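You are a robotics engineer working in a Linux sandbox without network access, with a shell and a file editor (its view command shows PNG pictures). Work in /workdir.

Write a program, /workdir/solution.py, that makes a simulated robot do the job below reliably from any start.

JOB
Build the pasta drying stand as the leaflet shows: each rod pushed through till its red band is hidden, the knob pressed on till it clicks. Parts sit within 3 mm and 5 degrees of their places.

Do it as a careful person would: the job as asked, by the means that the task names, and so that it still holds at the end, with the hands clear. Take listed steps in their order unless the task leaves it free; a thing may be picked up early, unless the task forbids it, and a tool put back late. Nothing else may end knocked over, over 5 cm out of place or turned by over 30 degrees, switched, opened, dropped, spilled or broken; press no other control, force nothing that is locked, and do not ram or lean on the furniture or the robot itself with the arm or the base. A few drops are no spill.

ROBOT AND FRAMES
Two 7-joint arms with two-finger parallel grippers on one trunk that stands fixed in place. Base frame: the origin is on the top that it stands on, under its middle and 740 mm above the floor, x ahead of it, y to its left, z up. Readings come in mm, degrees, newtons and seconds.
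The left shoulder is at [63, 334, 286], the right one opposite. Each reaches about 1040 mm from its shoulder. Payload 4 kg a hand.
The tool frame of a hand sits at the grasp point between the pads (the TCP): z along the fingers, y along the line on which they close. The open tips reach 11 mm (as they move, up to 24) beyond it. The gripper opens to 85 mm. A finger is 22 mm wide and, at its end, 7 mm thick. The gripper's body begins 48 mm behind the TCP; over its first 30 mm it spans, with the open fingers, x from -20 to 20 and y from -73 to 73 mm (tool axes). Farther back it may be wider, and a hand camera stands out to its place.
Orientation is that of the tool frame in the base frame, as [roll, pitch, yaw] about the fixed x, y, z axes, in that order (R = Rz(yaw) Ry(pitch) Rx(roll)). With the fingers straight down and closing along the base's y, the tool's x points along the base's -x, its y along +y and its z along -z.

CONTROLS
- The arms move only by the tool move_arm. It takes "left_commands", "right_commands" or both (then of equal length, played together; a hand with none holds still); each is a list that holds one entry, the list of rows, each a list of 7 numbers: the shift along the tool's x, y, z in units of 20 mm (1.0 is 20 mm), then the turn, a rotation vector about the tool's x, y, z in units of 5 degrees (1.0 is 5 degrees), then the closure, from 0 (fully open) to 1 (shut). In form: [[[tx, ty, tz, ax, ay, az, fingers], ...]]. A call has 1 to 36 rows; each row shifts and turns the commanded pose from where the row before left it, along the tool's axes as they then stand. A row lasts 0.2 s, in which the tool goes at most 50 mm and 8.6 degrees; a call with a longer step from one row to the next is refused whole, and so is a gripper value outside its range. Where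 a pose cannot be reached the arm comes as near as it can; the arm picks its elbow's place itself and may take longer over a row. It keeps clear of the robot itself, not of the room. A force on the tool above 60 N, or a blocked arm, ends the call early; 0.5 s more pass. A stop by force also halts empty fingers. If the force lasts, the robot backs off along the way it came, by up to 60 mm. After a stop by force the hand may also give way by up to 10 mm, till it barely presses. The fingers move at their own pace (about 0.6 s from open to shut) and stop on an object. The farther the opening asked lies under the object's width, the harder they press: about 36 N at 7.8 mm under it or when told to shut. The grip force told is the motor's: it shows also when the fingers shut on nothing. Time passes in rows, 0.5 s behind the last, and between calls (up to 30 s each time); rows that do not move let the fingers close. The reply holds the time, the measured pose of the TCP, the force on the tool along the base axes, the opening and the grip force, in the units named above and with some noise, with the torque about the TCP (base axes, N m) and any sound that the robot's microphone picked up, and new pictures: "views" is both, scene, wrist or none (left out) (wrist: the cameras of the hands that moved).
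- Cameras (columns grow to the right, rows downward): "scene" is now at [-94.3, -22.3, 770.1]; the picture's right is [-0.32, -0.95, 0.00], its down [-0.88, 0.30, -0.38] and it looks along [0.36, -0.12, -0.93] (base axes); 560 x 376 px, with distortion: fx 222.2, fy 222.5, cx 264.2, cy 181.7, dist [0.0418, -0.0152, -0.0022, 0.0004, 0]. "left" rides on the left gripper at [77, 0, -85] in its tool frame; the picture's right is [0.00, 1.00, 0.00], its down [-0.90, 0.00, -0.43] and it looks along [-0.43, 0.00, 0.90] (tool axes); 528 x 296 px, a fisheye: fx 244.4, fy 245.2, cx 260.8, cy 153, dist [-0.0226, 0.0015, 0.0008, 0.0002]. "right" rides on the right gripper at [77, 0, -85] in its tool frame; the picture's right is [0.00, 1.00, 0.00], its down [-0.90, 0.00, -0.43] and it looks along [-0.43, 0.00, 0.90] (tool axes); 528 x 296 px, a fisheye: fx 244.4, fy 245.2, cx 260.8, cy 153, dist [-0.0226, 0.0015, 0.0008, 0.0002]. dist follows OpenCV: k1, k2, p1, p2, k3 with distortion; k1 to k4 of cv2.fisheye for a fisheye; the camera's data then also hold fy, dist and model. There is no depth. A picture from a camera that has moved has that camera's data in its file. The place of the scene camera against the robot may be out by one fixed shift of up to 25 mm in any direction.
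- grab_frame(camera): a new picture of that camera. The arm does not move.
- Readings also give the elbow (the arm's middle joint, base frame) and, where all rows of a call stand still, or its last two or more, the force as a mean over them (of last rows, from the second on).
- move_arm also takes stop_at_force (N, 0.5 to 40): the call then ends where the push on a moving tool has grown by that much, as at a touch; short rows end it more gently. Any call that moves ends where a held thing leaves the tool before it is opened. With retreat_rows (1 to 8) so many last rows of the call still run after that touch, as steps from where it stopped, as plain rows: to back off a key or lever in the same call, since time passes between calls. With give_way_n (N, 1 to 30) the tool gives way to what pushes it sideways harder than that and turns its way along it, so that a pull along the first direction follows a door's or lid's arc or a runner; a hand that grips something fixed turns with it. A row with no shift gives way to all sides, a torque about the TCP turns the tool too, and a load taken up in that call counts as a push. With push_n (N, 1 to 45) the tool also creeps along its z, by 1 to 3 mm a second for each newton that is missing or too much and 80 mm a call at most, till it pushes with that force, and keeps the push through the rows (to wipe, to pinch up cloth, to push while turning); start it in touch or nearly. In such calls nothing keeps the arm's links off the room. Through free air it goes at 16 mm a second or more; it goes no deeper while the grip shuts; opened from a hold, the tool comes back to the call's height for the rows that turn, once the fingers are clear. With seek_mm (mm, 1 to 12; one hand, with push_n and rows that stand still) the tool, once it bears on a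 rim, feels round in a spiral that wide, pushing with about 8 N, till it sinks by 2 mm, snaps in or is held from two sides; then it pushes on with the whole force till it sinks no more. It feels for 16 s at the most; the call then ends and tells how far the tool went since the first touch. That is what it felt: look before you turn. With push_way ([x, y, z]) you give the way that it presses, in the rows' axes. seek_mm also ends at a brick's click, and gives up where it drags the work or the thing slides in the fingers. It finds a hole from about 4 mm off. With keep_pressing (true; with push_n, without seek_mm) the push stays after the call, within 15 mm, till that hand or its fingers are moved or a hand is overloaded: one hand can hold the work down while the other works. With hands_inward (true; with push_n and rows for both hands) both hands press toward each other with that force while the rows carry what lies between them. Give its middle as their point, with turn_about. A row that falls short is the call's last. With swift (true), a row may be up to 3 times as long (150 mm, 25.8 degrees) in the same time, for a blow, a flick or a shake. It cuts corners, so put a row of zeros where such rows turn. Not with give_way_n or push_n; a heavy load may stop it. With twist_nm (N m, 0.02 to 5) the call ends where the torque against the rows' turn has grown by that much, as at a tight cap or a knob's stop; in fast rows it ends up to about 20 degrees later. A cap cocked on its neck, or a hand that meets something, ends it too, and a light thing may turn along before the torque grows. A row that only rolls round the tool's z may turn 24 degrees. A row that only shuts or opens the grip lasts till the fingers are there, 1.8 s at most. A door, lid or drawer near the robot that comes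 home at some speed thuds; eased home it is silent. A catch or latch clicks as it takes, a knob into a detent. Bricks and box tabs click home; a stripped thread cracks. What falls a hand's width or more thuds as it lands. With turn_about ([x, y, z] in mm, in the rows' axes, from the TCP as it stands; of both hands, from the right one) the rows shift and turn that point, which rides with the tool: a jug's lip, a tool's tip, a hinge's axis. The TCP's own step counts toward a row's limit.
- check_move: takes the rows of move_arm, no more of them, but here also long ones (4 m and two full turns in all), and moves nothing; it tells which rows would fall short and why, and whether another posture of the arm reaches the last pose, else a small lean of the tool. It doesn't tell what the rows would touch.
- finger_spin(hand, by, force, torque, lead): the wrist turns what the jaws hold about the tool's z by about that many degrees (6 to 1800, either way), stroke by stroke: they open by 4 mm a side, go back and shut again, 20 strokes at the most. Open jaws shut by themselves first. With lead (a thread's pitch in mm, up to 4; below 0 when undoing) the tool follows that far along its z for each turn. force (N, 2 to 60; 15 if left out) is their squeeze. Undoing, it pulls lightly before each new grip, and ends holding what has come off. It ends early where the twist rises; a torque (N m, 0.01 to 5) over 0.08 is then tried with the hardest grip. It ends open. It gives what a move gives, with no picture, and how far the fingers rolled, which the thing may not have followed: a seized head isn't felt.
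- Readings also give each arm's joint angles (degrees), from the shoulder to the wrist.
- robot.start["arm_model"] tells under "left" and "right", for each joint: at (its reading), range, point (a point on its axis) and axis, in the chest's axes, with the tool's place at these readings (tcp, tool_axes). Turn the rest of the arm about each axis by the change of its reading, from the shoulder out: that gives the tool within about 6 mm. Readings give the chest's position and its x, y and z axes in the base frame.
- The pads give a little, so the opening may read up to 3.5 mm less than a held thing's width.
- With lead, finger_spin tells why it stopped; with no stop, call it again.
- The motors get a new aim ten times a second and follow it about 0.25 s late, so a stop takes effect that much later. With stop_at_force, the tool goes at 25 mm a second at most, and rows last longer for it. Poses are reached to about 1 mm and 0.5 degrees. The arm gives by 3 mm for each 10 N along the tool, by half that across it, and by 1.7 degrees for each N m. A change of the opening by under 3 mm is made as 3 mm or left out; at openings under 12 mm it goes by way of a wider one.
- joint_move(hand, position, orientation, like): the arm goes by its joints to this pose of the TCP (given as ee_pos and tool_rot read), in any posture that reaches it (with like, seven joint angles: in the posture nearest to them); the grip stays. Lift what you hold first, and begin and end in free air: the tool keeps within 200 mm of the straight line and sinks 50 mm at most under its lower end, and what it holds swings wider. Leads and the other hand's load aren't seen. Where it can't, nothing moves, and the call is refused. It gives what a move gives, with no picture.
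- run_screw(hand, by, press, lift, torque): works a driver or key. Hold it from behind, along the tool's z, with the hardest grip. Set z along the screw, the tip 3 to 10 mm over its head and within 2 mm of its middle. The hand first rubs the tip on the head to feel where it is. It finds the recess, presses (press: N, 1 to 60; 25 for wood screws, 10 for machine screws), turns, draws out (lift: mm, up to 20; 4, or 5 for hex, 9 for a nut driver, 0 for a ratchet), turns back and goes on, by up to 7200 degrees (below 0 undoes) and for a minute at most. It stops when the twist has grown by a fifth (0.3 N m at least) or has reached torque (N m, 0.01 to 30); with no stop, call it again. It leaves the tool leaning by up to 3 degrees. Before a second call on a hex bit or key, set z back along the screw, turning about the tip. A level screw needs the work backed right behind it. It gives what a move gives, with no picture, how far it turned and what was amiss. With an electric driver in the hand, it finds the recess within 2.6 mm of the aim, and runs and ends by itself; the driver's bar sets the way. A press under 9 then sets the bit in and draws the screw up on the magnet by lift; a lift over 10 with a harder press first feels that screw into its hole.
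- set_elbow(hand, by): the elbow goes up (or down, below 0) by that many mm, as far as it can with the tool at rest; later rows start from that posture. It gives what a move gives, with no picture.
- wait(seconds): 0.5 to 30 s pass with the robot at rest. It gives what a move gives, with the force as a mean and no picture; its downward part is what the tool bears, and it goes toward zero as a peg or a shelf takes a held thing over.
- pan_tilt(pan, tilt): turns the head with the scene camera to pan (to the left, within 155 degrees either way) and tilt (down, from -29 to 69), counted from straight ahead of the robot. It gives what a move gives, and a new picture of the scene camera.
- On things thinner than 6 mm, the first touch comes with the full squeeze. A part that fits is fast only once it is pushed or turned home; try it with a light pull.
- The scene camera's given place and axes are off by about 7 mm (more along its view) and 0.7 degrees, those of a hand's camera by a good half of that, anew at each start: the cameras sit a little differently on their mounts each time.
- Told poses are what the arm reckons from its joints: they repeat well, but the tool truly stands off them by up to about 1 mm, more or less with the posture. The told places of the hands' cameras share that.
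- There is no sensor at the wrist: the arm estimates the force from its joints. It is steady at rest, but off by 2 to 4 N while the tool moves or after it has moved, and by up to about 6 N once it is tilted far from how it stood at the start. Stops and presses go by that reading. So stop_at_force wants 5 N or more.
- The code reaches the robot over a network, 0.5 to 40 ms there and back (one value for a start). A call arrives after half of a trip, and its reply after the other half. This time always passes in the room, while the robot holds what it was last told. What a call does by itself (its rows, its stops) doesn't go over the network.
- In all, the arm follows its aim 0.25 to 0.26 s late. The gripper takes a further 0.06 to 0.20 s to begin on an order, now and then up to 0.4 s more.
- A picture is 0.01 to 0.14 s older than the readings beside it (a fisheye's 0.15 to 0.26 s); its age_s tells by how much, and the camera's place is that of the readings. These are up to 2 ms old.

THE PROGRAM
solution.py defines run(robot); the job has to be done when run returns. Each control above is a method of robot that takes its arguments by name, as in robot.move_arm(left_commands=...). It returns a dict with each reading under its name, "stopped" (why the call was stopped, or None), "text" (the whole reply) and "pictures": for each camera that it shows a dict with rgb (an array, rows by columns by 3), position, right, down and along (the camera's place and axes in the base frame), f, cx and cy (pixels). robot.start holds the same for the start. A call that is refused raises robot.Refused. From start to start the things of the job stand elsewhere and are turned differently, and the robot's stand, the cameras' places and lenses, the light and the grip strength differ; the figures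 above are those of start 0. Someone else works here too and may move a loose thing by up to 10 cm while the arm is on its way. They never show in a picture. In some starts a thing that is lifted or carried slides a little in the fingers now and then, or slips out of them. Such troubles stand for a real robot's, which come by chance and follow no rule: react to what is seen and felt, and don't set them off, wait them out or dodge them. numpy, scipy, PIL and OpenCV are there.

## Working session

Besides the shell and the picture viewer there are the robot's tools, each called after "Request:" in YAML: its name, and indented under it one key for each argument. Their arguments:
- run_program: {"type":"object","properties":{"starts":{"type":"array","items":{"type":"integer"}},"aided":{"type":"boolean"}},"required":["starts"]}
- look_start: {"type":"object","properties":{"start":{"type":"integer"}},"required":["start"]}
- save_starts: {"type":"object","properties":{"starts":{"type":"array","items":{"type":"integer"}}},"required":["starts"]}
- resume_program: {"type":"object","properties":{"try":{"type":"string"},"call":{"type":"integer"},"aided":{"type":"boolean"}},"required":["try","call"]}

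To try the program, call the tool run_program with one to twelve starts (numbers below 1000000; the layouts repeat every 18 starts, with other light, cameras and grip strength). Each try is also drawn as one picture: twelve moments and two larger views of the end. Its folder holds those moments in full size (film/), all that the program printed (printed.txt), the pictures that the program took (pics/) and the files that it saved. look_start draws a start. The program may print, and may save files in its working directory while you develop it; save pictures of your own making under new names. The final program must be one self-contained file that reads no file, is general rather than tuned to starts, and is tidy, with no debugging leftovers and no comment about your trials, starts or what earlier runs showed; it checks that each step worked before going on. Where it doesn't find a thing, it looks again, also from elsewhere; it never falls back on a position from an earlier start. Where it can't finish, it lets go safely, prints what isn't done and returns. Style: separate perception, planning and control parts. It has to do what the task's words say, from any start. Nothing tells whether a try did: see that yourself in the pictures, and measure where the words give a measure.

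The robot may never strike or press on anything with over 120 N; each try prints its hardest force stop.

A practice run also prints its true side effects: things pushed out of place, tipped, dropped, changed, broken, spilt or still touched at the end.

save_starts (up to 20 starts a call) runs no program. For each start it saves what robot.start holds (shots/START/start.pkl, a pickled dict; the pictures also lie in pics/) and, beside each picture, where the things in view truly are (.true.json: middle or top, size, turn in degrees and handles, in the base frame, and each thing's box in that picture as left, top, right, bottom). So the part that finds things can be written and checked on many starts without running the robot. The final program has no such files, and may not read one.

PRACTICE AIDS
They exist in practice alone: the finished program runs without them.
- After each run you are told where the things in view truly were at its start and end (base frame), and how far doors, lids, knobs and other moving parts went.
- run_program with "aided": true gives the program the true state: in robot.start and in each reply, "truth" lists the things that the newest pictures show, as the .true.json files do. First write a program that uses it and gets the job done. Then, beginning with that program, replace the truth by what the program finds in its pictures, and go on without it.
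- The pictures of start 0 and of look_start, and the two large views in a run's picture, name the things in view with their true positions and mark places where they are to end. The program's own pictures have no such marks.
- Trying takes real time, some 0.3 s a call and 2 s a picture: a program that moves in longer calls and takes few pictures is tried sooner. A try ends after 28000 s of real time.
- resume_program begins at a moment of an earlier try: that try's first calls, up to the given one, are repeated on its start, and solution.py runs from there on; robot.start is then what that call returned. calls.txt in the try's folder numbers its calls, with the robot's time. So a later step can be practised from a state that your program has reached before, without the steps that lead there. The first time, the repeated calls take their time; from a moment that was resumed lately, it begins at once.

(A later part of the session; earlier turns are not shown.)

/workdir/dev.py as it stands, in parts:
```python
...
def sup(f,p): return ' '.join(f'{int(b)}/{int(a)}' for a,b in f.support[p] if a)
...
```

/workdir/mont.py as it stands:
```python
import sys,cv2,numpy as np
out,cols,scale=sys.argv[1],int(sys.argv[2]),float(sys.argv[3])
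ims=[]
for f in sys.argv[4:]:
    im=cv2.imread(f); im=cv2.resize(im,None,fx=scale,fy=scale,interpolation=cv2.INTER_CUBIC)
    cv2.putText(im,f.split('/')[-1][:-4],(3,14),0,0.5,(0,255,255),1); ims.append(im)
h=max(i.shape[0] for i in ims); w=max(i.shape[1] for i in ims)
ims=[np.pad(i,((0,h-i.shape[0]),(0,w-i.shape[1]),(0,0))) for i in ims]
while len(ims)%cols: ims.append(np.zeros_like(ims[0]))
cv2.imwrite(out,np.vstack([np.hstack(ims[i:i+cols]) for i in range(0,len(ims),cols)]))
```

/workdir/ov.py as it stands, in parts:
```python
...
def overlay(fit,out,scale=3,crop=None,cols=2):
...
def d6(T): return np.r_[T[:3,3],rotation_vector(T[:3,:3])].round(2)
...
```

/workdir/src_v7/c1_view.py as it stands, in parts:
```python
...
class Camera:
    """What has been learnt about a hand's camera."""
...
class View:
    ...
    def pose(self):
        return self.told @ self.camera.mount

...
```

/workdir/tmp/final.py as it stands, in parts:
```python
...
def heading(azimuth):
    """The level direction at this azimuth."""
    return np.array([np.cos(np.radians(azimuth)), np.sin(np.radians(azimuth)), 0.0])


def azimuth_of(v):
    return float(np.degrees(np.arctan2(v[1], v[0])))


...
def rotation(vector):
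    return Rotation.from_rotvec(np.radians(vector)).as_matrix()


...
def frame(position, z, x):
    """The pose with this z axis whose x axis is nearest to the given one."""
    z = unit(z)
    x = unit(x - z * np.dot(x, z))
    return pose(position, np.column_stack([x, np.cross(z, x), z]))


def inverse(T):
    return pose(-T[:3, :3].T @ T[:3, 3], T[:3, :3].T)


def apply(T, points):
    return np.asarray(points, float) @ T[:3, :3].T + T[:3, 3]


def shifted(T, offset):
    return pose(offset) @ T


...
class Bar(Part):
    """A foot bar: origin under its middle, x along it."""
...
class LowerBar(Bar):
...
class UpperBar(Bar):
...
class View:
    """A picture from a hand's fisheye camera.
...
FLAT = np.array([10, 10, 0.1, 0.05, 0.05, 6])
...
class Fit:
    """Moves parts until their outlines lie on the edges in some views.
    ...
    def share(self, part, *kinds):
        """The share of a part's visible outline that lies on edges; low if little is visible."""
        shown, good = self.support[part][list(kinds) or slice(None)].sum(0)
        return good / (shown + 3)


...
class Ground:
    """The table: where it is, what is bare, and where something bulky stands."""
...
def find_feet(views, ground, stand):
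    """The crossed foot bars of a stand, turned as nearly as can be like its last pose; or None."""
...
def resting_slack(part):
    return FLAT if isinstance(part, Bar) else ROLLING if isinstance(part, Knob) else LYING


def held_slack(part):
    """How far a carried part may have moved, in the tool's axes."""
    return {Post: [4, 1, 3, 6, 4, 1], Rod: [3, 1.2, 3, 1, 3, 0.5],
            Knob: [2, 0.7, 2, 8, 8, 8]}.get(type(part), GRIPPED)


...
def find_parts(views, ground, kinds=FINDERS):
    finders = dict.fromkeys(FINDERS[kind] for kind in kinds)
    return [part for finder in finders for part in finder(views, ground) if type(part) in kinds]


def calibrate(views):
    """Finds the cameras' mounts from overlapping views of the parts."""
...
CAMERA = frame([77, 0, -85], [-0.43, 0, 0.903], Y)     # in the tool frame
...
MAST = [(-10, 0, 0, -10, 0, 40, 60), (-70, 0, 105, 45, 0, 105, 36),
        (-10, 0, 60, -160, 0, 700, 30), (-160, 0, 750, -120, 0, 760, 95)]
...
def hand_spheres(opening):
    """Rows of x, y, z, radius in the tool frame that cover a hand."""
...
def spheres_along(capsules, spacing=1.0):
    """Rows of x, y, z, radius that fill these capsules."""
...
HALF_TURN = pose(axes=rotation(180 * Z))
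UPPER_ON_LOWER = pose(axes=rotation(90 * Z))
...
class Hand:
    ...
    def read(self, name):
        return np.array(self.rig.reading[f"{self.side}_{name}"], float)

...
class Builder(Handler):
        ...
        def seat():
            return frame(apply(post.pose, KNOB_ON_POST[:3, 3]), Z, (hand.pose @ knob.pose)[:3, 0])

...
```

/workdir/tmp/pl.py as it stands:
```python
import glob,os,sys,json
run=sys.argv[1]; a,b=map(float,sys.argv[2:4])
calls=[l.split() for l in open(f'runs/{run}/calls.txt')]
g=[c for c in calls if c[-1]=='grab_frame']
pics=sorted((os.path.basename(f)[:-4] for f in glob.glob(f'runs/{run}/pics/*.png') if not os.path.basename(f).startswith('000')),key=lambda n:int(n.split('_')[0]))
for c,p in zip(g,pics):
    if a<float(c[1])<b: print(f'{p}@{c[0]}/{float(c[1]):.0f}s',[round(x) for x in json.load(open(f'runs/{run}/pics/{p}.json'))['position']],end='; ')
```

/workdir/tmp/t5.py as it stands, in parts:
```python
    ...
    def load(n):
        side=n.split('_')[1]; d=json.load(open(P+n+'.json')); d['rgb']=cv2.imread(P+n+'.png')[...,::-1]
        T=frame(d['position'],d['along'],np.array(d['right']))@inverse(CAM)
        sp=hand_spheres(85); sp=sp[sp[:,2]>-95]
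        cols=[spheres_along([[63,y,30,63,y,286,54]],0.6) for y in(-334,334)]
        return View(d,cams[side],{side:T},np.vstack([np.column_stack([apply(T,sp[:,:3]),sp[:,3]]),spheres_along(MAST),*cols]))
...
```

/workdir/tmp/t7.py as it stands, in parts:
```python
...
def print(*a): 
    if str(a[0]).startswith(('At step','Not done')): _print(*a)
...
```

```bash
cd /workdir; cat src/c2_fit.py
```

```text
# =============================================================================
# Perception: fitting outlines
# =============================================================================

# How far a pose may be from its first guess, as shifts (mm) and turns (degrees).
FLAT = np.array([10, 10, 0.1, 0.05, 0.05, 6])
LYING = np.array([10, 10, 4, 2.5, 2.5, 6])
ROLLING = np.array([10, 10, 4, 20, 20, 8])
SEATED = np.array([3, 3, 0.3, 0.4, 0.4, 1.5])
GRIPPED = np.array([4, 0.7, 4, 0.7, 4, 0.7])            # tool axes
ARM_ERROR = np.array([0.5, 0.5, 0.5, 0.1, 0.1, 0.1])

# For each kind of edge, the mix of red, green and blue that drops on the way out.
EDGE_MIX = np.array([[0.8, 0.2, 0], [0.8, 0.2, 0], [0.6, 0.4, 0], [0, 1, 0], [1.6, -1.6, 0]])
CONTRAST = np.array([[0.25, 0.25, 0.25], [1.2, -1.2, 0], [0.4, 0.4, -0.8]]).T     # of any edge


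def nudge(change, pivot=np.zeros(3)):
    """The small motion with this shift and this turn about the pivot."""
    return shifted(turned(np.eye(4), change[3:6], pivot), change[:3])


def hidden(points, capsules):
    """Which points a camera at the origin cannot see behind these capsules."""
    result = np.zeros(len(points), bool)
    for capsule in capsules:
        start, run, radius = capsule[:3], capsule[3:6] - capsule[:3], capsule[6]
        rays = unit(points)
        across = run - (rays @ run)[:, None] * rays
        share = np.clip(-(across @ start) / ((across * across).sum(1) + 1e-9), 0, 1)
        nearest = start + share[:, None] * run
        depth = (nearest * rays).sum(1)
        gap = np.linalg.norm(nearest - depth[:, None] * rays, axis=1)
        entry = depth - np.sqrt(np.maximum(radius ** 2 - gap ** 2, 0))
        result |= (gap < radius + 0.5) & (depth > 0) & (entry < np.linalg.norm(points, axis=1) - 3)
    return result


class Match:
    """A part's outline in one view, and the edges found near it."""

    def __init__(self, view, part, local_pose, reach, blinds):
        """The part's pose and the capsules that may hide it are in the camera's frame."""
        self.view, self.part = view, part
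        rows = part.outline(inverse(local_pose)[:3, 3])
        local = apply(local_pose, rows[:, :3])
        pixels = view.pixels(local)
        shown = view.sample(view.depth, pixels, cv2.INTER_NEAREST) > np.linalg.norm(local, axis=1)
        shown &= ~hidden(local, blinds)
        rows, local, pixels = rows[shown], local[shown], pixels[shown]
        self.points, self.kinds = rows[:, :3], rows[:, 9].astype(int)
        along = unit(view.pixels(local + 0.1 * rows[:, 3:6] @ local_pose[:3, :3].T) - pixels)
        outward = view.pixels(local + 0.1 * rows[:, 6:9] @ local_pose[:3, :3].T) - pixels
        normals = along[:, ::-1] * [1, -1]
        self.normals = normals * np.sign((normals * outward).sum(1))[:, None]
        self.edges, self.found = pixels, np.zeros(len(rows), bool)
        if len(rows):
            self.search(pixels, along, np.linalg.norm(local, axis=1), reach)

    def search(self, pixels, along, distances, reach):
        """Looks across the outline for edges, up to reach mm to either side."""
        view, step = self.view, 0.4
        radii = np.clip(reach * view.focal[0] / distances, 1.8, 22)
        count = int(radii.max() / step) + 6
        offsets = np.arange(-count, count + 1) * step
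        lines = pixels[:, None] + offsets[:, None] * self.normals[:, None]
        colours = sum(view.sample(view.rgb, lines + k * along[:, None]) for k in (-0.8, 0, 0.8)) / 3
        slopes = -ndimage.gaussian_filter1d(colours, 0.55 / step, axis=1, order=1) / step
        drop = np.einsum("nsc,nc->ns", slopes, EDGE_MIX[self.kinds])

        def inside(image):
            return np.roll(view.sample(image, lines), 5, axis=1)

        def outside(image):
            return np.roll(view.sample(image, lines), -5, axis=1)

        kinds, wood, table = self.kinds[:, None], view.wood, outside(view.table)
        if self.part.lifted:
            kinds, wood = np.where(kinds == BROWN, RIM, kinds), view.warm
            drop = np.where(kinds <= TIP, np.linalg.norm(slopes @ CONTRAST, axis=-1), drop)
        rim = inside(wood) * np.maximum(1 - (0.6 if self.part.lifted else 0.85) * outside(wood), table)
        fitting = (outside(view.depth) > distances[:, None]) * np.choose(kinds, [
            rim, rim, inside(wood) * (1 - 0.5 * table), inside(wood) * outside(view.red), inside(view.brown)])
        peaks = (drop >= np.roll(drop, 1, axis=1)) & (drop > np.roll(drop, -1, axis=1))
        scores = (peaks * (np.abs(offsets) <= radii[:, None]) * fitting * np.minimum(drop, 45)
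                  / (1 + (offsets / radii[:, None]) ** 2))
        rows, best = np.arange(len(pixels)), scores.argmax(1).clip(1, 2 * count - 1)
        before, top, after = (drop[rows, best + k] for k in (-1, 0, 1))
        fine = np.clip(0.5 * (before - after) / np.minimum(before - 2 * top + after, -1e-6), -1, 1)
        self.edges = pixels + (offsets[best] + step * fine)[:, None] * self.normals
        self.found = scores[rows, best] > 4.5

    def misses(self, local_pose):
        """How many pixels each sample lies outside its edge, its place, and the gradient there."""
        local = apply(local_pose, self.points)
        reach = [(self.view.pixels(local + shift) * self.normals).sum(1)
                 for shift in (0, 0.01 * X, 0.01 * Y, 0.01 * Z)]
        gradient = (np.array(reach[1:]) - reach[0]).T / 0.01
        return reach[0] - (self.edges * self.normals).sum(1), local, gradient


class Fit:
    """Moves parts until their outlines lie on the edges in some views.

    slack tells for each part how uncertain its pose is.  The arm's error in each view and
    the cameras' mounts are estimated along with them.  With calibrate above 0 the mounts are
    kept, and later fits take their variance to be so many times what was found here.
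    among are the parts that may hide others.
    """

    def __init__(self, slack, views, reach=6.0, calibrate=0, among=()):
        self.parts, self.views = list(slack), list(views)
        self.cameras = list(dict.fromkeys(view.camera for view in self.views))
        blocks = [np.diag(np.asarray(slack[part], float) ** -2) for part in self.parts]
        blocks += [np.diag(np.r_[ARM_ERROR, 0.2] ** -2) for _ in self.views]
        blocks += [camera.certainty for camera in self.cameras]
        ends = np.cumsum([len(block) for block in blocks])
        self.slots = {owner: slice(end - len(block), end) for owner, end, block
                      in zip(self.parts + self.views + self.cameras, ends, blocks)}
        self.prior = linalg.block_diag(*blocks)
        self.change = np.zeros(ends[-1])
        for radius in np.geomspace(reach, 0.6, 4 if reach < 8 else 7):
            self.matches = [Match(view, part, self.local_pose(view, part), radius,
                                  self.blinds(view, [other for other in among if other is not part]))
                            for view, part in itertools.product(self.views, self.parts)]
            self.settle(radius)
        self.support = {part: self.agreement(part) for part in self.parts}
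        self.covariance = np.linalg.inv(self.information)
        for part in self.parts:
            part.pose = self.moved(part)
        if calibrate:
            for camera in self.cameras:
                slot = self.slots[camera]
                camera.mount = camera.mount @ nudge(self.change[slot])
                camera.certainty = np.linalg.inv(calibrate * self.covariance[slot, slot])

    def pivot(self, part):
        return np.zeros(3) if part.carrier else part.centre

    def moved(self, part):
        return nudge(self.change[self.slots[part]], self.pivot(part)) @ part.pose

    def base_in_camera(self, view, part):
        """The frame that the part's pose is given in, as the camera sees it."""
        camera = view.pose @ nudge(self.change[self.slots[view.camera]])
        if part.carrier != view.camera.side:
            camera = camera @ nudge(self.change[self.slots[view]])
        return inverse(camera) @ view.tools[part.carrier] if part.carrier else inverse(camera)

    def local_pose(self, view, part):
        return self.base_in_camera(view, part) @ self.moved(part)

    def blinds(self, view, parts):
        """The capsules of these parts in a camera's frame."""
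        return [capsule for part in parts for capsule in part.capsules_at(
            self.local_pose(view, part) if part in self.slots else self.base_in_camera(view, part) @ part.pose)]

    def linearise(self, match):
        """The misses of a match's edges and their derivatives."""
        view, part = match.view, match.part
        misses, local, gradient = (a[match.found] for a in match.misses(self.local_pose(view, part)))
        base = self.base_in_camera(view, part)
        lever = local - apply(base, self.pivot(part) + self.change[self.slots[part]][:3])
        by_camera = -np.hstack([gradient, np.radians(np.cross(local, gradient))])
        J = np.zeros((len(misses), len(self.change)))
        J[:, self.slots[part]] = np.hstack([gradient @ base[:3, :3],
                                            np.radians(np.cross(lever, gradient)) @ base[:3, :3]])
        J[:, self.slots[view.camera]] = by_camera
        J[:, self.slots[view]] = np.column_stack([by_camera * (part.carrier != view.camera.side),
                                                  np.ones(len(misses))])
        return misses + self.change[self.slots[view]][6], J

    def settle(self, radius):
        misses, J = (np.concatenate(a) for a in zip(*map(self.linearise, self.matches)))
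        step = np.zeros(len(self.change))
        for scale in np.geomspace(1 + 1.5 * radius, 0.25 + 0.3 * radius, 8):
            weights = 4 / (1 + ((misses + J @ step) / scale) ** 2) ** 1.5
            self.information = J.T @ (J * weights[:, None]) + self.prior
            step = -np.linalg.solve(self.information,
                                    J.T @ (weights * misses) + self.prior @ self.change)
        self.change += step

    def agreement(self, part):
        """For each kind of edge, how many samples are in view and how many lie on an edge."""
        counts = np.zeros((len(KINDS), 2))
        for match in self.matches:
            if match.part is part:
                good = np.abs(self.linearise(match)[0]) < 0.9
                counts[:, 0] += np.bincount(match.kinds, minlength=len(KINDS))
                counts[:, 1] += np.bincount(match.kinds[match.found][good], minlength=len(KINDS))
        return counts

    def share(self, part, *kinds):
        """The share of a part's visible outline that lies on edges; low if little is visible."""
        shown, good = self.support[part][list(kinds) or slice(None)].sum(0)
        return good / (shown + 3)


def try_pivots(part, views, angles):
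    """Turns a carried part about the line on which the fingers close, to where it fits best."""
    def score(guess):
        local = [inverse(view.pose) @ view.tools[part.carrier] @ guess for view in views]
        return sum(Match(view, part, place, 2.0, ()).found.sum() for view, place in zip(views, local))

    guesses = [turned(part.pose, angle * Y, 10 * Z) for angle in angles]
    scores = ndimage.gaussian_filter1d(np.array([score(guess) for guess in guesses], float), 0.7)
    best = np.argmax(scores * (1 - 0.008 * np.abs(angles)))
    part.pose = guesses[best]
    debug("pivot", angles[best], scores[best])


def lengthwise_shift(part, views, among=()):
    """How far a long part lies along its axis from its pose, if that is clearly beyond a fit's reach."""
    shifts = np.arange(-105, 106, 3.0)
    scores = np.zeros(len(shifts))
    for view in views:
        base = inverse(view.pose) @ view.tools[part.carrier] if part.carrier else inverse(view.pose)
        blinds = [capsule for other in among if other is not part
                  for capsule in other.capsules_at(base @ other.pose)]
        for i, shift in enumerate(shifts):
            match = Match(view, part, base @ part.pose @ pose(shift * part.axis), 2.5, blinds)
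            scores[i] += np.where(match.kinds == RIM, 1, 3) @ np.where(match.found, 1, -0.7)
    scores = ndimage.gaussian_filter1d(scores, 0.6)
    debug("  lengthwise", part.name, shifts[scores.argmax()], scores.max(), scores[np.abs(shifts) < 5].max())
    return shifts[scores.argmax()] if scores.max() > scores[np.abs(shifts) < 5].max() + 20 else 0.0


def band_showing(view, seat, outward):
    """How long the red is on the half of a rod that points outward from its seat, or None if unseen.

    The post is round, so a sliver of about Rod.SLIVER shows from the side when the rod is centred.
    """
    step = 0.25
    reaches = np.arange(12, 75, step)
    front = unit(view.eye - seat - outward * ((view.eye - seat) @ outward))
    lengths = []
    for roll in (-24, -12, 0, 12, 24):
        surface = Rod.RADIUS * rotation(roll * outward) @ front
        local = apply(inverse(view.pose), seat + surface + reaches[:, None] * outward)
        pixels = view.pixels(local)
        shown = view.sample(view.depth, pixels, cv2.INTER_NEAREST) > np.linalg.norm(local, axis=1)
        red, green, _ = view.sample(view.rgb, pixels).T
        yellowness = green / (red + 1)
        wood = np.percentile(yellowness, 65)
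        if shown[reaches < 40].all() and 0.4 < wood < 1.02 and np.median(red) > 25:
            paint = ramp(yellowness, 0.93 * wood, 0.55 * wood) * shown
            patches, _ = ndimage.label(paint > 0)
            amounts = np.bincount(patches, paint)[patches[reaches < 24]]
            lengths.append(step * amounts.max())
    return float(np.median(lengths)) if len(lengths) > 2 else None


def rod_offsets(rods):
    """How far each rod of the stand sits along its z from the line where they all cross."""
    centres = np.array([rod.centre for rod in rods])
    along = np.array([unit(rod.pose[:3, 2] * [1, 1, 0]) for rod in rods])
    across = np.cross(Z, along)
    crossing = np.linalg.lstsq(across, (across * centres).sum(1), rcond=1e-3)[0]
    return ((centres - crossing) * along).sum(1)
```

```bash
cd /workdir; cat > tmp/t9.py <<'E'
__name__='x'
exec(open('/workdir/dev.py').read())
import json
from PIL import Image
D='runs/057_start251/pics/'
cams={s:Camera(s) for s in ('left','right')}
def pic(n):
    p=json.load(open(D+n+'.json')); p['rgb']=np.array(Image.open(D+n+'.png').convert('RGB')); return p
def tool_of(n):
    p=json.load(open(D+n+'.json')); C=pose(p['position'],np.array([p['right'],p['down'],p['along']]).T)
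    u,_,v=np.linalg.svd(C[:3,:3]); C[:3,:3]=u@v
    return C@inverse(CAM)
E
sed -n 1,101p src/c1_view.py | grep -n -A32 "^class Camera"; grep -n -A14 "def held_slack" src/*.py; grep -n -A16 "^def calibrate" src/c3_find.py;  grep -n -A14 "^def recognised" src/c3_find.py; cat ov.py | head -30
```

```text
10:class Camera:
11-    """What has been learnt about a hand's camera."""
12-
13-    UNKNOWN = np.diag(np.array([4.0, 4.0, 7.0, 0.4, 0.4, 0.4]) ** -2)
14-
15-    def __init__(self, side):
16-        self.side = side
17-        self.mount = np.eye(4)              # where it truly sits, from its told place
18-        self.certainty = self.UNKNOWN
19-        self.tint = np.array([-0.17, -0.27])    # the table's log(R/G) and log(B/G)
20-
21-
22-def ramp(value, zero, one):
23-    return np.clip((value - zero) / (one - zero), 0, 1)
24-
25-
26-class View:
27-    """A picture from a hand's fisheye camera.
28-
29-    tools holds both hands' poses at that time, and screens are spheres that cover the robot.
30-    """
31-
32-    def __init__(self, picture, camera, tools, screens):
33-        self.rgb = np.asarray(picture["rgb"], np.float32)
34-        self.camera, self.tools = camera, tools
35-        self.told = frame(picture["position"], picture["along"], np.array(picture["right"]))
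36-        self.focal = np.array([picture["f"], picture["fy"]])
37-        self.centre = np.array([picture["cx"], picture["cy"]])
38-        self.lens = np.r_[1.0, picture["dist"][:4]]
39-        self.depth = self.free_depth(screens)
40-        self.clear = np.float32(self.depth == FAR)
41-        self.table, self.wood, self.warm, self.brown, self.red = self.materials()
42-
src/c3_find.py:303:def held_slack(part):
src/c3_find.py-304-    """How far a carried part may have moved, in the tool's axes."""
src/c3_find.py-305-    return {Post: [4, 1, 3, 6, 4, 1], Rod: [3, 1.2, 3, 1, 3, 0.5],
src/c3_find.py-306-            Knob: [2, 0.7, 2, 8, 8, 8]}.get(type(part), GRIPPED)
src/c3_find.py-307-
src/c3_find.py-308-
src/c3_find.py-309-def marks_of(part):
src/c3_find.py-310-    """The kinds of edge that fix a part lengthwise."""
src/c3_find.py-311-    return {Rod: [TIP, BAND], Knob: [BROWN]}.get(type(part), [HOLLOW])
src/c3_find.py-312-
src/c3_find.py-313-
src/c3_find.py-314-def recognised(fit, part):
src/c3_find.py-315-    """Whether enough of a part's outline was found, with its marks if they are in view."""
src/c3_find.py-316-    hidden_marks = fit.support[part][marks_of(part), 0].sum() < 5
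src/c3_find.py-317-    return fit.share(part) > 0.4 and (hidden_marks or fit.share(part, *marks_of(part)) > 0.28)
325:def calibrate(views):
326-    """Finds the cameras' mounts from overlapping views of the parts."""
327-    for reach in (14.0, 7.0, 4.0):
328-        kinds = [kind for kind in FINDERS if reach < 10 or kind is not Rod]
329-        parts = find_parts(views, Ground(views), kinds)
330-        for view in views:
331-            view.camera.certainty = Camera.UNKNOWN
332-        if parts:
333-            Fit({part: resting_slack(part) for part in parts}, views, reach, calibrate=6)
314:def recognised(fit, part):
315-    """Whether enough of a part's outline was found, with its marks if they are in view."""
316-    hidden_marks = fit.support[part][marks_of(part), 0].sum() < 5
317-    return fit.share(part) > 0.4 and (hidden_marks or fit.share(part, *marks_of(part)) > 0.28)
318-
319-
320-def find_parts(views, ground, kinds=FINDERS):
321-    finders = dict.fromkeys(FINDERS[kind] for kind in kinds)
322-    return [part for finder in finders for part in finder(views, ground) if type(part) in kinds]
323-
324-
325-def calibrate(views):
326-    """Finds the cameras' mounts from overlapping views of the parts."""
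327-    for reach in (14.0, 7.0, 4.0):
328-        kinds = [kind for kind in FINDERS if reach < 10 or kind is not Rod]
exec(open('/workdir/dev.py').read())
def overlay(fit,out,scale=3,crop=None,cols=2):
    ims=[]
    for vi,v in enumerate(fit.views):
        im=cv2.resize(np.uint8(v.rgb[...,::-1]*(0.55+0.45*v.clear[...,None])),None,fx=scale,fy=scale,interpolation=cv2.INTER_CUBIC)
        for m in fit.matches:
            if m.view is not v or not len(m.points): continue
            p=copy.copy(m.part)
            L=fit.base_in_camera(v,m.part)@m.part.pose
            px=v.pixels(apply(L,m.points)); miss=((px-m.edges)*m.normals).sum(1)+fit.change[fit.slots[v]][6]
            for q,f,e in zip(px,m.found,miss):
                c=(0,255,0) if f and abs(e)<0.5 else (0,255,255) if f and abs(e)<0.9 else (0,0,255) if f else (255,0,255)
                cv2.circle(im,tuple(np.int32(((q+0.5)*scale-0.5)*16)),20,c,-1,cv2.LINE_AA,4)
        if crop is not None:
            c=crop[vi] if isinstance(crop,list) else crop
            im=im[c[1]*scale:c[3]*scale,c[0]*scale:c[2]*scale]
        ims.append(im)
    h=max(i.shape[0] for i in ims); w=max(i.shape[1] for i in ims)
    ims=[np.pad(i,((0,h-i.shape[0]),(0,w-i.shape[1]),(0,0))) for i in ims]
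    cols=min(cols,len(ims))
    while len(ims)%cols: ims.append(np.zeros_like(ims[0]))
    cv2.imwrite(out,np.vstack([np.hstack(ims[i:i+cols]) for i in range(0,len(ims),cols)]))
def d6(T): return np.r_[T[:3,3],rotation_vector(T[:3,:3])].round(2)
def refresh(views):
    for v in views: v.table,v.wood,v.warm,v.brown,v.red=v.materials()
    return views
```

```bash
cd /workdir; cat > tmp/t9.py <<'E'
__name__='x'
exec(open('/workdir/ov.py').read())
import json,os
from PIL import Image
D='runs/057_start251/pics/'
cams={s:Camera(s) for s in ('left','right')}
def tool_of(n):
    p=json.load(open(D+n+'.json')); return frame(p['position'],p['along'],np.array(p['right']))@inverse(CAMERA)
def V(n,opening=85,left=None,lo=36):
    p=json.load(open(D+n+'.json')); p['rgb']=np.array(Image.open(D+n+'.png').convert('RGB')); side=n.split('_')[1]
    T={side:tool_of(n)}; h=hand_spheres(opening); h=h[h[:,2]>-95]; sc=[spheres_along(MAST),np.c_[apply(T[side],h[:,:3]),h[:,3]]]
    if left is not None:
        T['left']=left; h=hand_spheres(lo); sc.append(np.c_[apply(left,h[:,:3]),h[:,3]])
    return View(p,cams[side],T,np.vstack(sc))
names=sorted(f[:-4] for f in os.listdir(D) if f.endswith('png') and not f.startswith('000'))
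sv=[V(n) for n in names[:6]]; calibrate(sv); g=Ground(sv)
for c in cams.values(): print(d6(c.mount))
vs=[V(n) for n in '139_left 142_left 144_left 146_right 148_right 151_right'.split()]
lower=LowerBar(frame((235,-26,0),Z,heading(140))); upper=UpperBar(lower.pose@UPPER_ON_LOWER)
feet=find_feet(vs,g,[lower,upper]); print(feet.pose[:3,3],azimuth_of(feet.pose[:3,0]))
post,=[p for p in find_parts(vs,g,[Post])][:1]
print('post',post.centre,post.pose[:3,:3])
f=Fit({post:resting_slack(post)*[1,1,.25,.3,.3,1]},[V('153_left')],9.); print(sup(f,post),post.centre,post.pose[:3,0])
tool=shifted(tool_of('160_left')@pose(35*Z),-30*Z)
post.pose=inverse(tool)@post.pose; post.carrier='left'
for n in ('160_left','165_left'):
    b=post.pose; f=Fit({post:held_slack(post)},[V(n,36)],6.); print(n,d6(post.pose@inverse(b)),sup(f,post))
L=tool_of('165_left'); lower.pose=feet.pose; upper.pose=feet.pose@UPPER_ON_LOWER
views=[V('165_left',36),V('168_right',85,L),V('170_right',85,L)]
b=post.pose; f=Fit({post:held_slack(post),lower:FLAT,upper:FLAT},views,8.,among=[post])
print('line',d6(post.pose@inverse(b)),[sup(f,p) for p in f.parts]); print(d6(inverse(upper.pose)@L@post.pose)); print(d6(inverse(lower.pose)@upper.pose))
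print('sd',np.sqrt(np.diag(f.covariance))[:18])
overlay(f,'tmp/m.png',3,[(150,0,380,230),(150,20,380,250),(150,20,380,250)],3)
pickle.dump((cams,post,lower,upper),open('tmp/p251.pkl','wb'))
E
python3 tmp/t9.py
```

```text
[ 0.56 -2.86  1.05 -0.15 -0.09  0.1 ]
[ 1.08  2.5  -0.92 -0.35  0.08  0.46]
[238.58 -26.94  -0.01] 148.87191287657382
post [221.31 161.05  26.38] [[ 0.01  0.   -1.  ]
 [ 0.98 -0.18  0.01]
 [-0.18 -0.98 -0.  ]]
100/115 17/30 82/84 [223.16 161.75  26.07] [ 0.01  0.99 -0.17]
160_left [ 0.34  0.33 -0.38  0.3   0.45  0.05] 52/58 54/56
165_left [ 0.06  0.15  0.    0.08  0.12 -0.02] 50/59 50/56
line [-0.32  0.16 -0.17 -0.01 -0.29 -0.02] ['124/155 46/60 50/56', '101/213 3/56', '117/264 56/56']
[ -0.59   0.5   96.91  -0.48  -0.12 -90.22]
[-0.36 -0.16 -0.01 -0.   -0.02 90.17]
sd [0.23 0.47 0.59 0.23 0.11 0.11 0.65 0.59 0.09 0.05 0.05 0.19 0.62 0.57 0.09 0.05 0.05 0.2 ]
```

View /workdir/tmp/m.png

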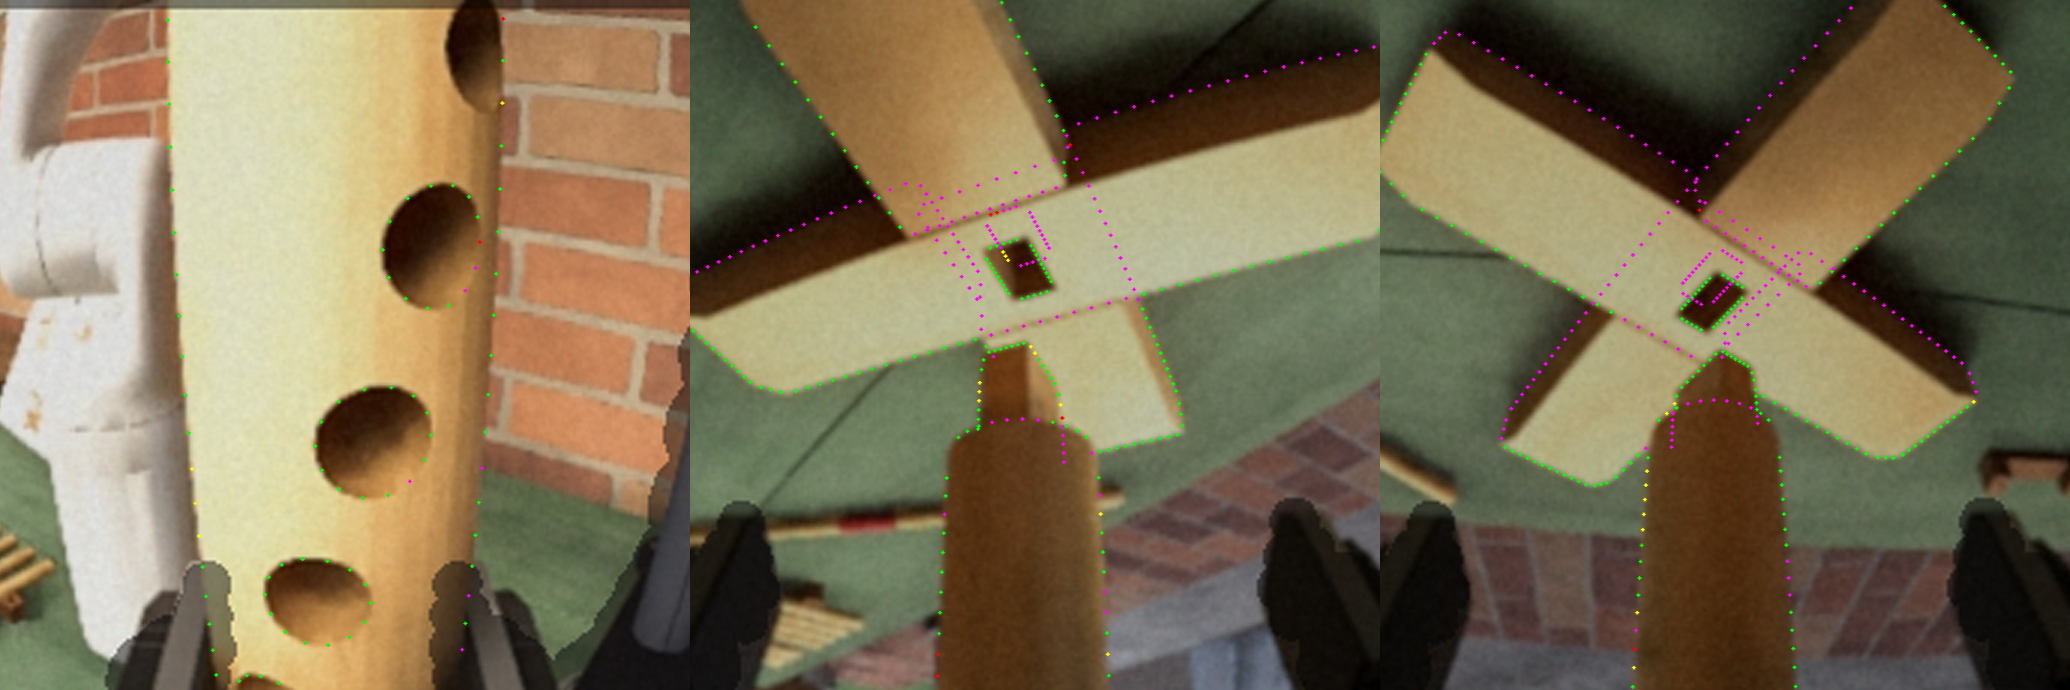

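```bash
cd /workdir; sed -n '88,104p;138,170p;200,215p' runs/057_start251/calls.txt | tr '\n' ';'; echo; for s in 233; do python3 tmp/pl.py 056_start$s 230 330; done
```

```text
88 205.1 s move_arm;89 211.5 s move_arm;90 214.2 s joint_move;91 216.3 s move_arm;92 216.4 s grab_frame;93 220.7 s move_arm;94 220.7 s grab_frame;95 224.6 s joint_move;96 228.7 s joint_move;97 231.0 s joint_move;98 234.4 s joint_move;99 235.3 s move_arm;100 235.3 s grab_frame;101 236.8 s move_arm;102 238.1 s move_arm;103 248.3 s joint_move;104 251.0 s joint_move;138 335.6 s move_arm;139 335.7 s grab_frame;140 339.9 s move_arm;141 339.9 s grab_frame;142 342.2 s move_arm;143 342.2 s grab_frame;144 343.6 s move_arm;145 345.5 s move_arm;146 347.9 s move_arm;147 347.9 s grab_frame;148 350.3 s move_arm;149 350.3 s grab_frame;150 355.4 s joint_move;151 357.1 s joint_move;152 358.8 s move_arm;153 358.9 s grab_frame;154 361.2 s move_arm;155 361.2 s grab_frame;156 362.6 s move_arm;157 364.5 s move_arm;158 366.9 s move_arm;159 366.9 s grab_frame;160 368.9 s move_arm;161 368.9 s grab_frame;162 374.2 s move_arm;163 374.2 s grab_frame;164 376.3 s move_arm;165 376.3 s grab_frame;166 377.8 s move_arm;167 379.7 s move_arm;168 382.0 s move_arm;169 383.1 s move_arm;170 384.5 s move_arm;200 463.0 s joint_move;201 465.7 s move_arm;202 465.8 s grab_frame;203 469.7 s move_arm;204 469.7 s grab_frame;205 471.9 s move_arm;206 471.9 s grab_frame;207 473.2 s move_arm;208 478.0 s move_arm;209 480.3 s move_arm;210 482.1 s move_arm;211 482.1 s grab_frame;212 482.2 s grab_frame;213 486.2 s move_arm;214 491.0 s joint_move;215 494.6 s joint_move;
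123_right@100/233s [309, 245, 174]; 125_right@102/236s [258, 5, 173]; 127_right@104/239s [257, 2, 133]; 131_right@107/243s [257, 2, 109]; 138_left@113/257s [172, 163, 206]; 144_left@119/265s [172, 164, 181]; 150_left@124/278s [296, 43, 288]; 152_right@126/282s [340, -158, 189]; 159_right@132/296s [79, -49, 237]; 161_right@134/299s [79, -49, 237]; 167_left@139/309s [337, 102, 218]; 168_right@140/309s [79, -49, 237]; 
```

```bash
cd /workdir; cat > tmp/t10.py <<'E'
src=open('/workdir/tmp/t9.py').read()
exec(src[:src.index('names=sorted')])
cams,post,lower,upper=pickle.load(open('tmp/p251.pkl','rb'))
L=tool_of('165_left'); seat=upper.pose@pose(Bar.HEIGHT*Z)@pose(axes=rotation(-90*Z))
print(d6(inverse(seat)@L@post.pose))
for n in ('176_left','189_left'): print(n,d6(inverse(seat)@tool_of(n)@post.pose))
L2=shifted(seat@inverse(post.pose),33*Z)
ims=[]
for n in ('172_right','185_right','196_right'):
    p,u=copy.copy(post),copy.copy(upper)
    f=Fit({p:held_slack(p),u:FLAT},[V(n,85,L2)],4.,among=[p])
    s=u.pose@pose(Bar.HEIGHT*Z)@pose(axes=rotation(-90*Z))
    print(n,'tip',apply(inverse(s)@L2@p.pose,-28*Z),d6(inverse(s)@L2@p.pose),[sup(f,x) for x in f.parts],'eye',apply(inverse(s),f.views[0].eye), 'bar',d6(inverse(upper.pose)@u.pose))
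    overlay(f,f'tmp/o_{n}.png',6,(205,70,325,190))
E
python3 tmp/t10.py; python3 mont.py tmp/m.png 3 0.7 tmp/o_172_right.png tmp/o_185_right.png tmp/o_196_right.png; grep -h -B1 -A1 " seated" runs/04*/log.txt | grep -v gap | cut -c1-130 | head -40
```

```text
[-0.5  -0.59 66.91 -0.23 -0.38 -0.22]
176_left [ 0.22 -4.66 64.91 -0.64  0.15 -1.93]
189_left [-0.63 -2.44 64.76  0.45 -0.02 -2.41]
172_right tip [ 0.6  -2.55  5.7 ] [ 0.38 -2.86 33.7   0.65 -0.43 -2.56] ['58/65 14/30 22/22', '52/115 16/16'] eye [127.93  97.53 209.27] bar [ 0.92  0.28  0.   -0.   -0.   -0.01]
185_right tip [ 0.61 -4.87  5.08] [ 0.39 -4.43 33.08 -0.89 -0.46 -2.3 ] ['63/82 15/30 14/14', '52/118 10/11'] eye [ 127.11 -101.94  160.04] bar [ 0.98 -0.71 -0.    0.   -0.01 -0.02]
196_right tip [ 0.91 -2.59  4.79] [ 0.33 -2.93 32.78  0.7  -1.18 -0.88] ['43/59 21/30 8/8', '57/121 12/16'] eye [151.75  56.08 161.02] bar [ 0.73 -0.62  0.   -0.   -0.01 -0.02]grep: runs/04*/log.txt: No such file or directory
```

View /workdir/tmp/m.png

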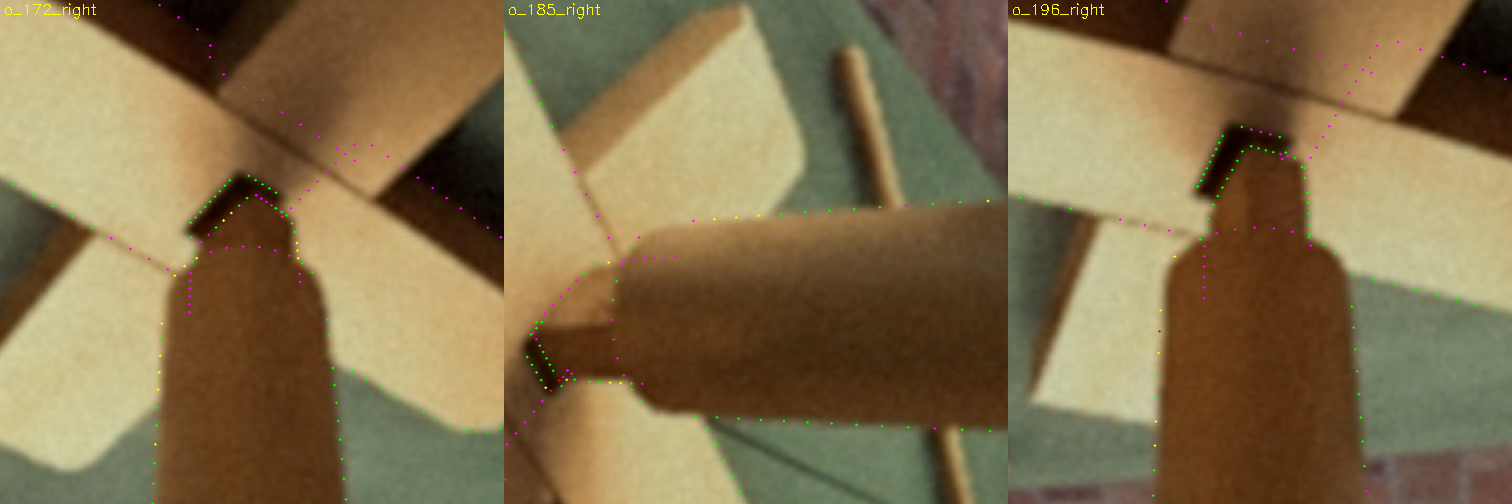

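```bash
cd /workdir; sed -n '/^class Bar/,/^class Post/p' src/b_parts.py; sed -n '/^class Fan/,$p' src/b_parts.py; sed -n '/^def find_feet/,/^def /p' src/c3_find.py
cat > tmp/t10.py <<'E'
src=open('/workdir/tmp/t9.py').read()
exec(src[:src.index('names=sorted')])
cams,_,lower,upper=pickle.load(open('tmp/p251.pkl','rb'))
names=sorted(f[:-4] for f in os.listdir(D) if f.endswith('png') and not f.startswith('000'))
sv=[V(n) for n in names[:6]]; g=Ground(sv)
post,=[p for p in find_parts(sv,g,[Post])][:1]
f=Fit({post:resting_slack(post)*[1,1,.25,.3,.3,1]},[V('101_left')],9.); print(sup(f,post),post.centre,post.pose[:3,0])
tool=shifted(tool_of('107_left')@pose(35*Z),-30*Z)
post.pose=inverse(tool)@post.pose; post.carrier='left'
for n in ('107_left','114_left'):
    b=post.pose; f=Fit({post:held_slack(post)},[V(n,36)],6.); print(n,d6(post.pose@inverse(b)),sup(f,post))
L=tool_of('114_left'); print('post on true seat',d6(inverse(lower.pose)@L@post.pose))
true=lower.pose.copy()
P=L@post.pose; guess=frame(P[:3,3]*[1,1,0],Z,P[:3,0]); 
if guess[:3,0]@true[:3,0]<0: guess=guess@HALF_TURN
lower.pose=guess; upper.pose=guess@UPPER_ON_LOWER
views=[V('114_left',36),V('116_right',85,L),V('123_right',85,L)]
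pickle.dump((views,post,lower,upper,true),open('tmp/p251b.pkl','wb'))
b=post.pose; f=Fit({post:held_slack(post),lower:FLAT,upper:FLAT},views,8.,among=[post])
print('line',d6(post.pose@inverse(b)),[sup(f,p) for p in f.parts],[f.share(p) for p in f.parts],f.share(post,TIP)); print(d6(inverse(true)@lower.pose),d6(inverse(true)@upper.pose))
f.views=f.views[1:]; overlay(f,'tmp/m.png',2,[(100,0,430,230),(100,0,430,230)],3)
E
python3 tmp/t10.py
```

```text
class Bar(Part):
    """A foot bar: origin under its middle, x along it."""

    LENGTH, WIDTH, HEIGHT = 260.0, 50.0, 30.0
    middle, axis, width = 15.0 * Z, X, WIDTH
    capsules = [(-117, y, 15, 117, y, 15, 16) for y in (-10.5, 10.5)]

    def outline(self, eye):
        edges = prism_outline(self.profile, self.WIDTH / 2, eye)
        height, half = self.mortise
        if eye[2] > height:
            for across, along in ((X, Y), (-X, Y), (Y, X), (-Y, X)):
                centre, run = half * across + height * Z, 0.8 * half * along
                edges.append(straight_edge(centre - run, centre + run, -across, HOLLOW, 2.0))
        return np.vstack(edges)


class LowerBar(Bar):
    name = "lower foot bar"
    profile = [(-130, 0), (130, 0), (130, 20.3), (109.5, 30), (26, 30), (26, 15), (-26, 15),
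               (-26, 30), (-109.5, 30), (-130, 20.3)]
    mortise = 15.0, np.array([12.3, 7.3, 0])


class UpperBar(Bar):
    name = "upper foot bar"
    profile = [(-130, 0), (-26, 0), (-26, 15), (26, 15), (26, 0), (130, 0), (130, 20.3),
               (109.5, 30), (-109.5, 30), (-130, 20.3)]
    mortise = 30.0, np.array([7.3, 12.3, 0])


class Feet(LowerBar):
    """Both foot bars, crossed; the origin and axes are the lower one's."""

    def outline(self, eye):
        arms = []
        for axes in (np.eye(3), rotation(90 * Z)):
            rows = np.vstack(prism_outline(self.profile, self.WIDTH / 2, eye @ axes))
            arms.append(moved_outline(pose(axes=axes), rows[np.abs(rows[:, 0]) > 50]))
        return np.vstack(arms)


class Post(Part):
class Fan(Part):
    """The sides of all rods in the post, where they stand apart; the origin and axes are the post's."""

    middle = Post.holes[4][:3, 3]

    def outline(self, eye):
        edges = []
        for hole, way in itertools.product(Post.holes, (-1, 1)):
            sides = cylinder_outline(Rod.RADIUS, way * 60, way * 140, apply(inverse(hole), eye), spacing=10.0)
            edges.append(moved_outline(hole, np.vstack(sides)))
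        return np.vstack(edges)


class Knob(Part):
    """The knob: origin in the middle of its ball, z from the socket to the top."""

    name = "knob"
    RADIUS, NECK, DEPTH, SOCKET = 17.0, 12.5, 25.0, 5.3
    width = 2 * RADIUS
    capsules = [(0, 0, 0, 0, 0, 0, 17), (0, 0, -15, 0, 0, -15, 14)]

    def outline(self, eye):
        ball = ball_outline(self.RADIUS, np.zeros(3), eye, 36, BROWN)
        neck = np.vstack([*cylinder_outline(self.NECK, -self.DEPTH, -12, eye, BROWN, 2.0),
                          face_outline(self.NECK, -self.DEPTH, -1, eye, BROWN)])
        stem = np.linspace(-self.DEPTH + 4, -10, 4)[:, None] * Z

        def sight_gaps(rows, centres):
            rays = unit(rows[:, None, :3] - eye)
            return np.linalg.norm(np.cross(centres - eye, rays), axis=-1).min(1)

        edges = [ball[sight_gaps(ball, stem) > self.NECK + 1.5],
                 neck[sight_gaps(neck, np.zeros((1, 3))) > self.RADIUS + 0.7]]
        if unit(eye + self.DEPTH * Z)[2] < -0.5:
            radial = ring(12)
            edges.append(edge_rows(self.SOCKET * radial - self.DEPTH * Z, np.cross(Z, radial), -radial, BROWN))
        return np.vstack(edges)
def find_feet(views, ground, stand):
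    """The crossed foot bars of a stand, turned as nearly as can be like its last pose; or None."""
    last, wood = stand[0].pose, mosaic(views, "wood", 24.0)[0] * ground.area
    known = azimuth_of(last[:3, 0])
    others = (frame([*centre, 0], Z, heading(known + wrap(azimuth - known, 90)))
              for centre, azimuth in template_peaks(wood, ground, Bar.LENGTH, Bar.WIDTH, 6))
    for place in itertools.chain([last], others):
        riders = [type(part)(place @ inverse(last) @ part.pose) for part in stand[2:]]
        if feet := best_guess([Feet(place)], FLAT, views, {RIM: 1.0}, 0.45, 10.0, riders):
            return feet
    return None


def rolled_to_holes(post, views):
88/99 20/30 50/50 [220.29 161.92  26.43] [ 0.    0.99 -0.11]
107_left [ 0.11  0.25  0.5  -0.08  0.25  0.1 ] 53/58 36/37
114_left [ 0.02  0.26  0.33  2.29 -1.36  0.5 ] 48/58 38/38
post on true seat [-4.79 -1.32 97.66 -1.47  0.47  2.31]
line [-0.61 -0.08  0.23 -0.03 -0.06 -0.02] ['120/154 42/60 38/38', '64/213 19/56', '151/258 56/56'] [np.float64(0.7843137254901961), np.float64(0.30514705882352944), np.float64(0.6529968454258676)] 0.6666666666666666
[-0.53 -6.27  0.03  0.    0.02 -0.05] [-0.8   0.58 -0.02  0.02 -0.01 90.  ]
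```

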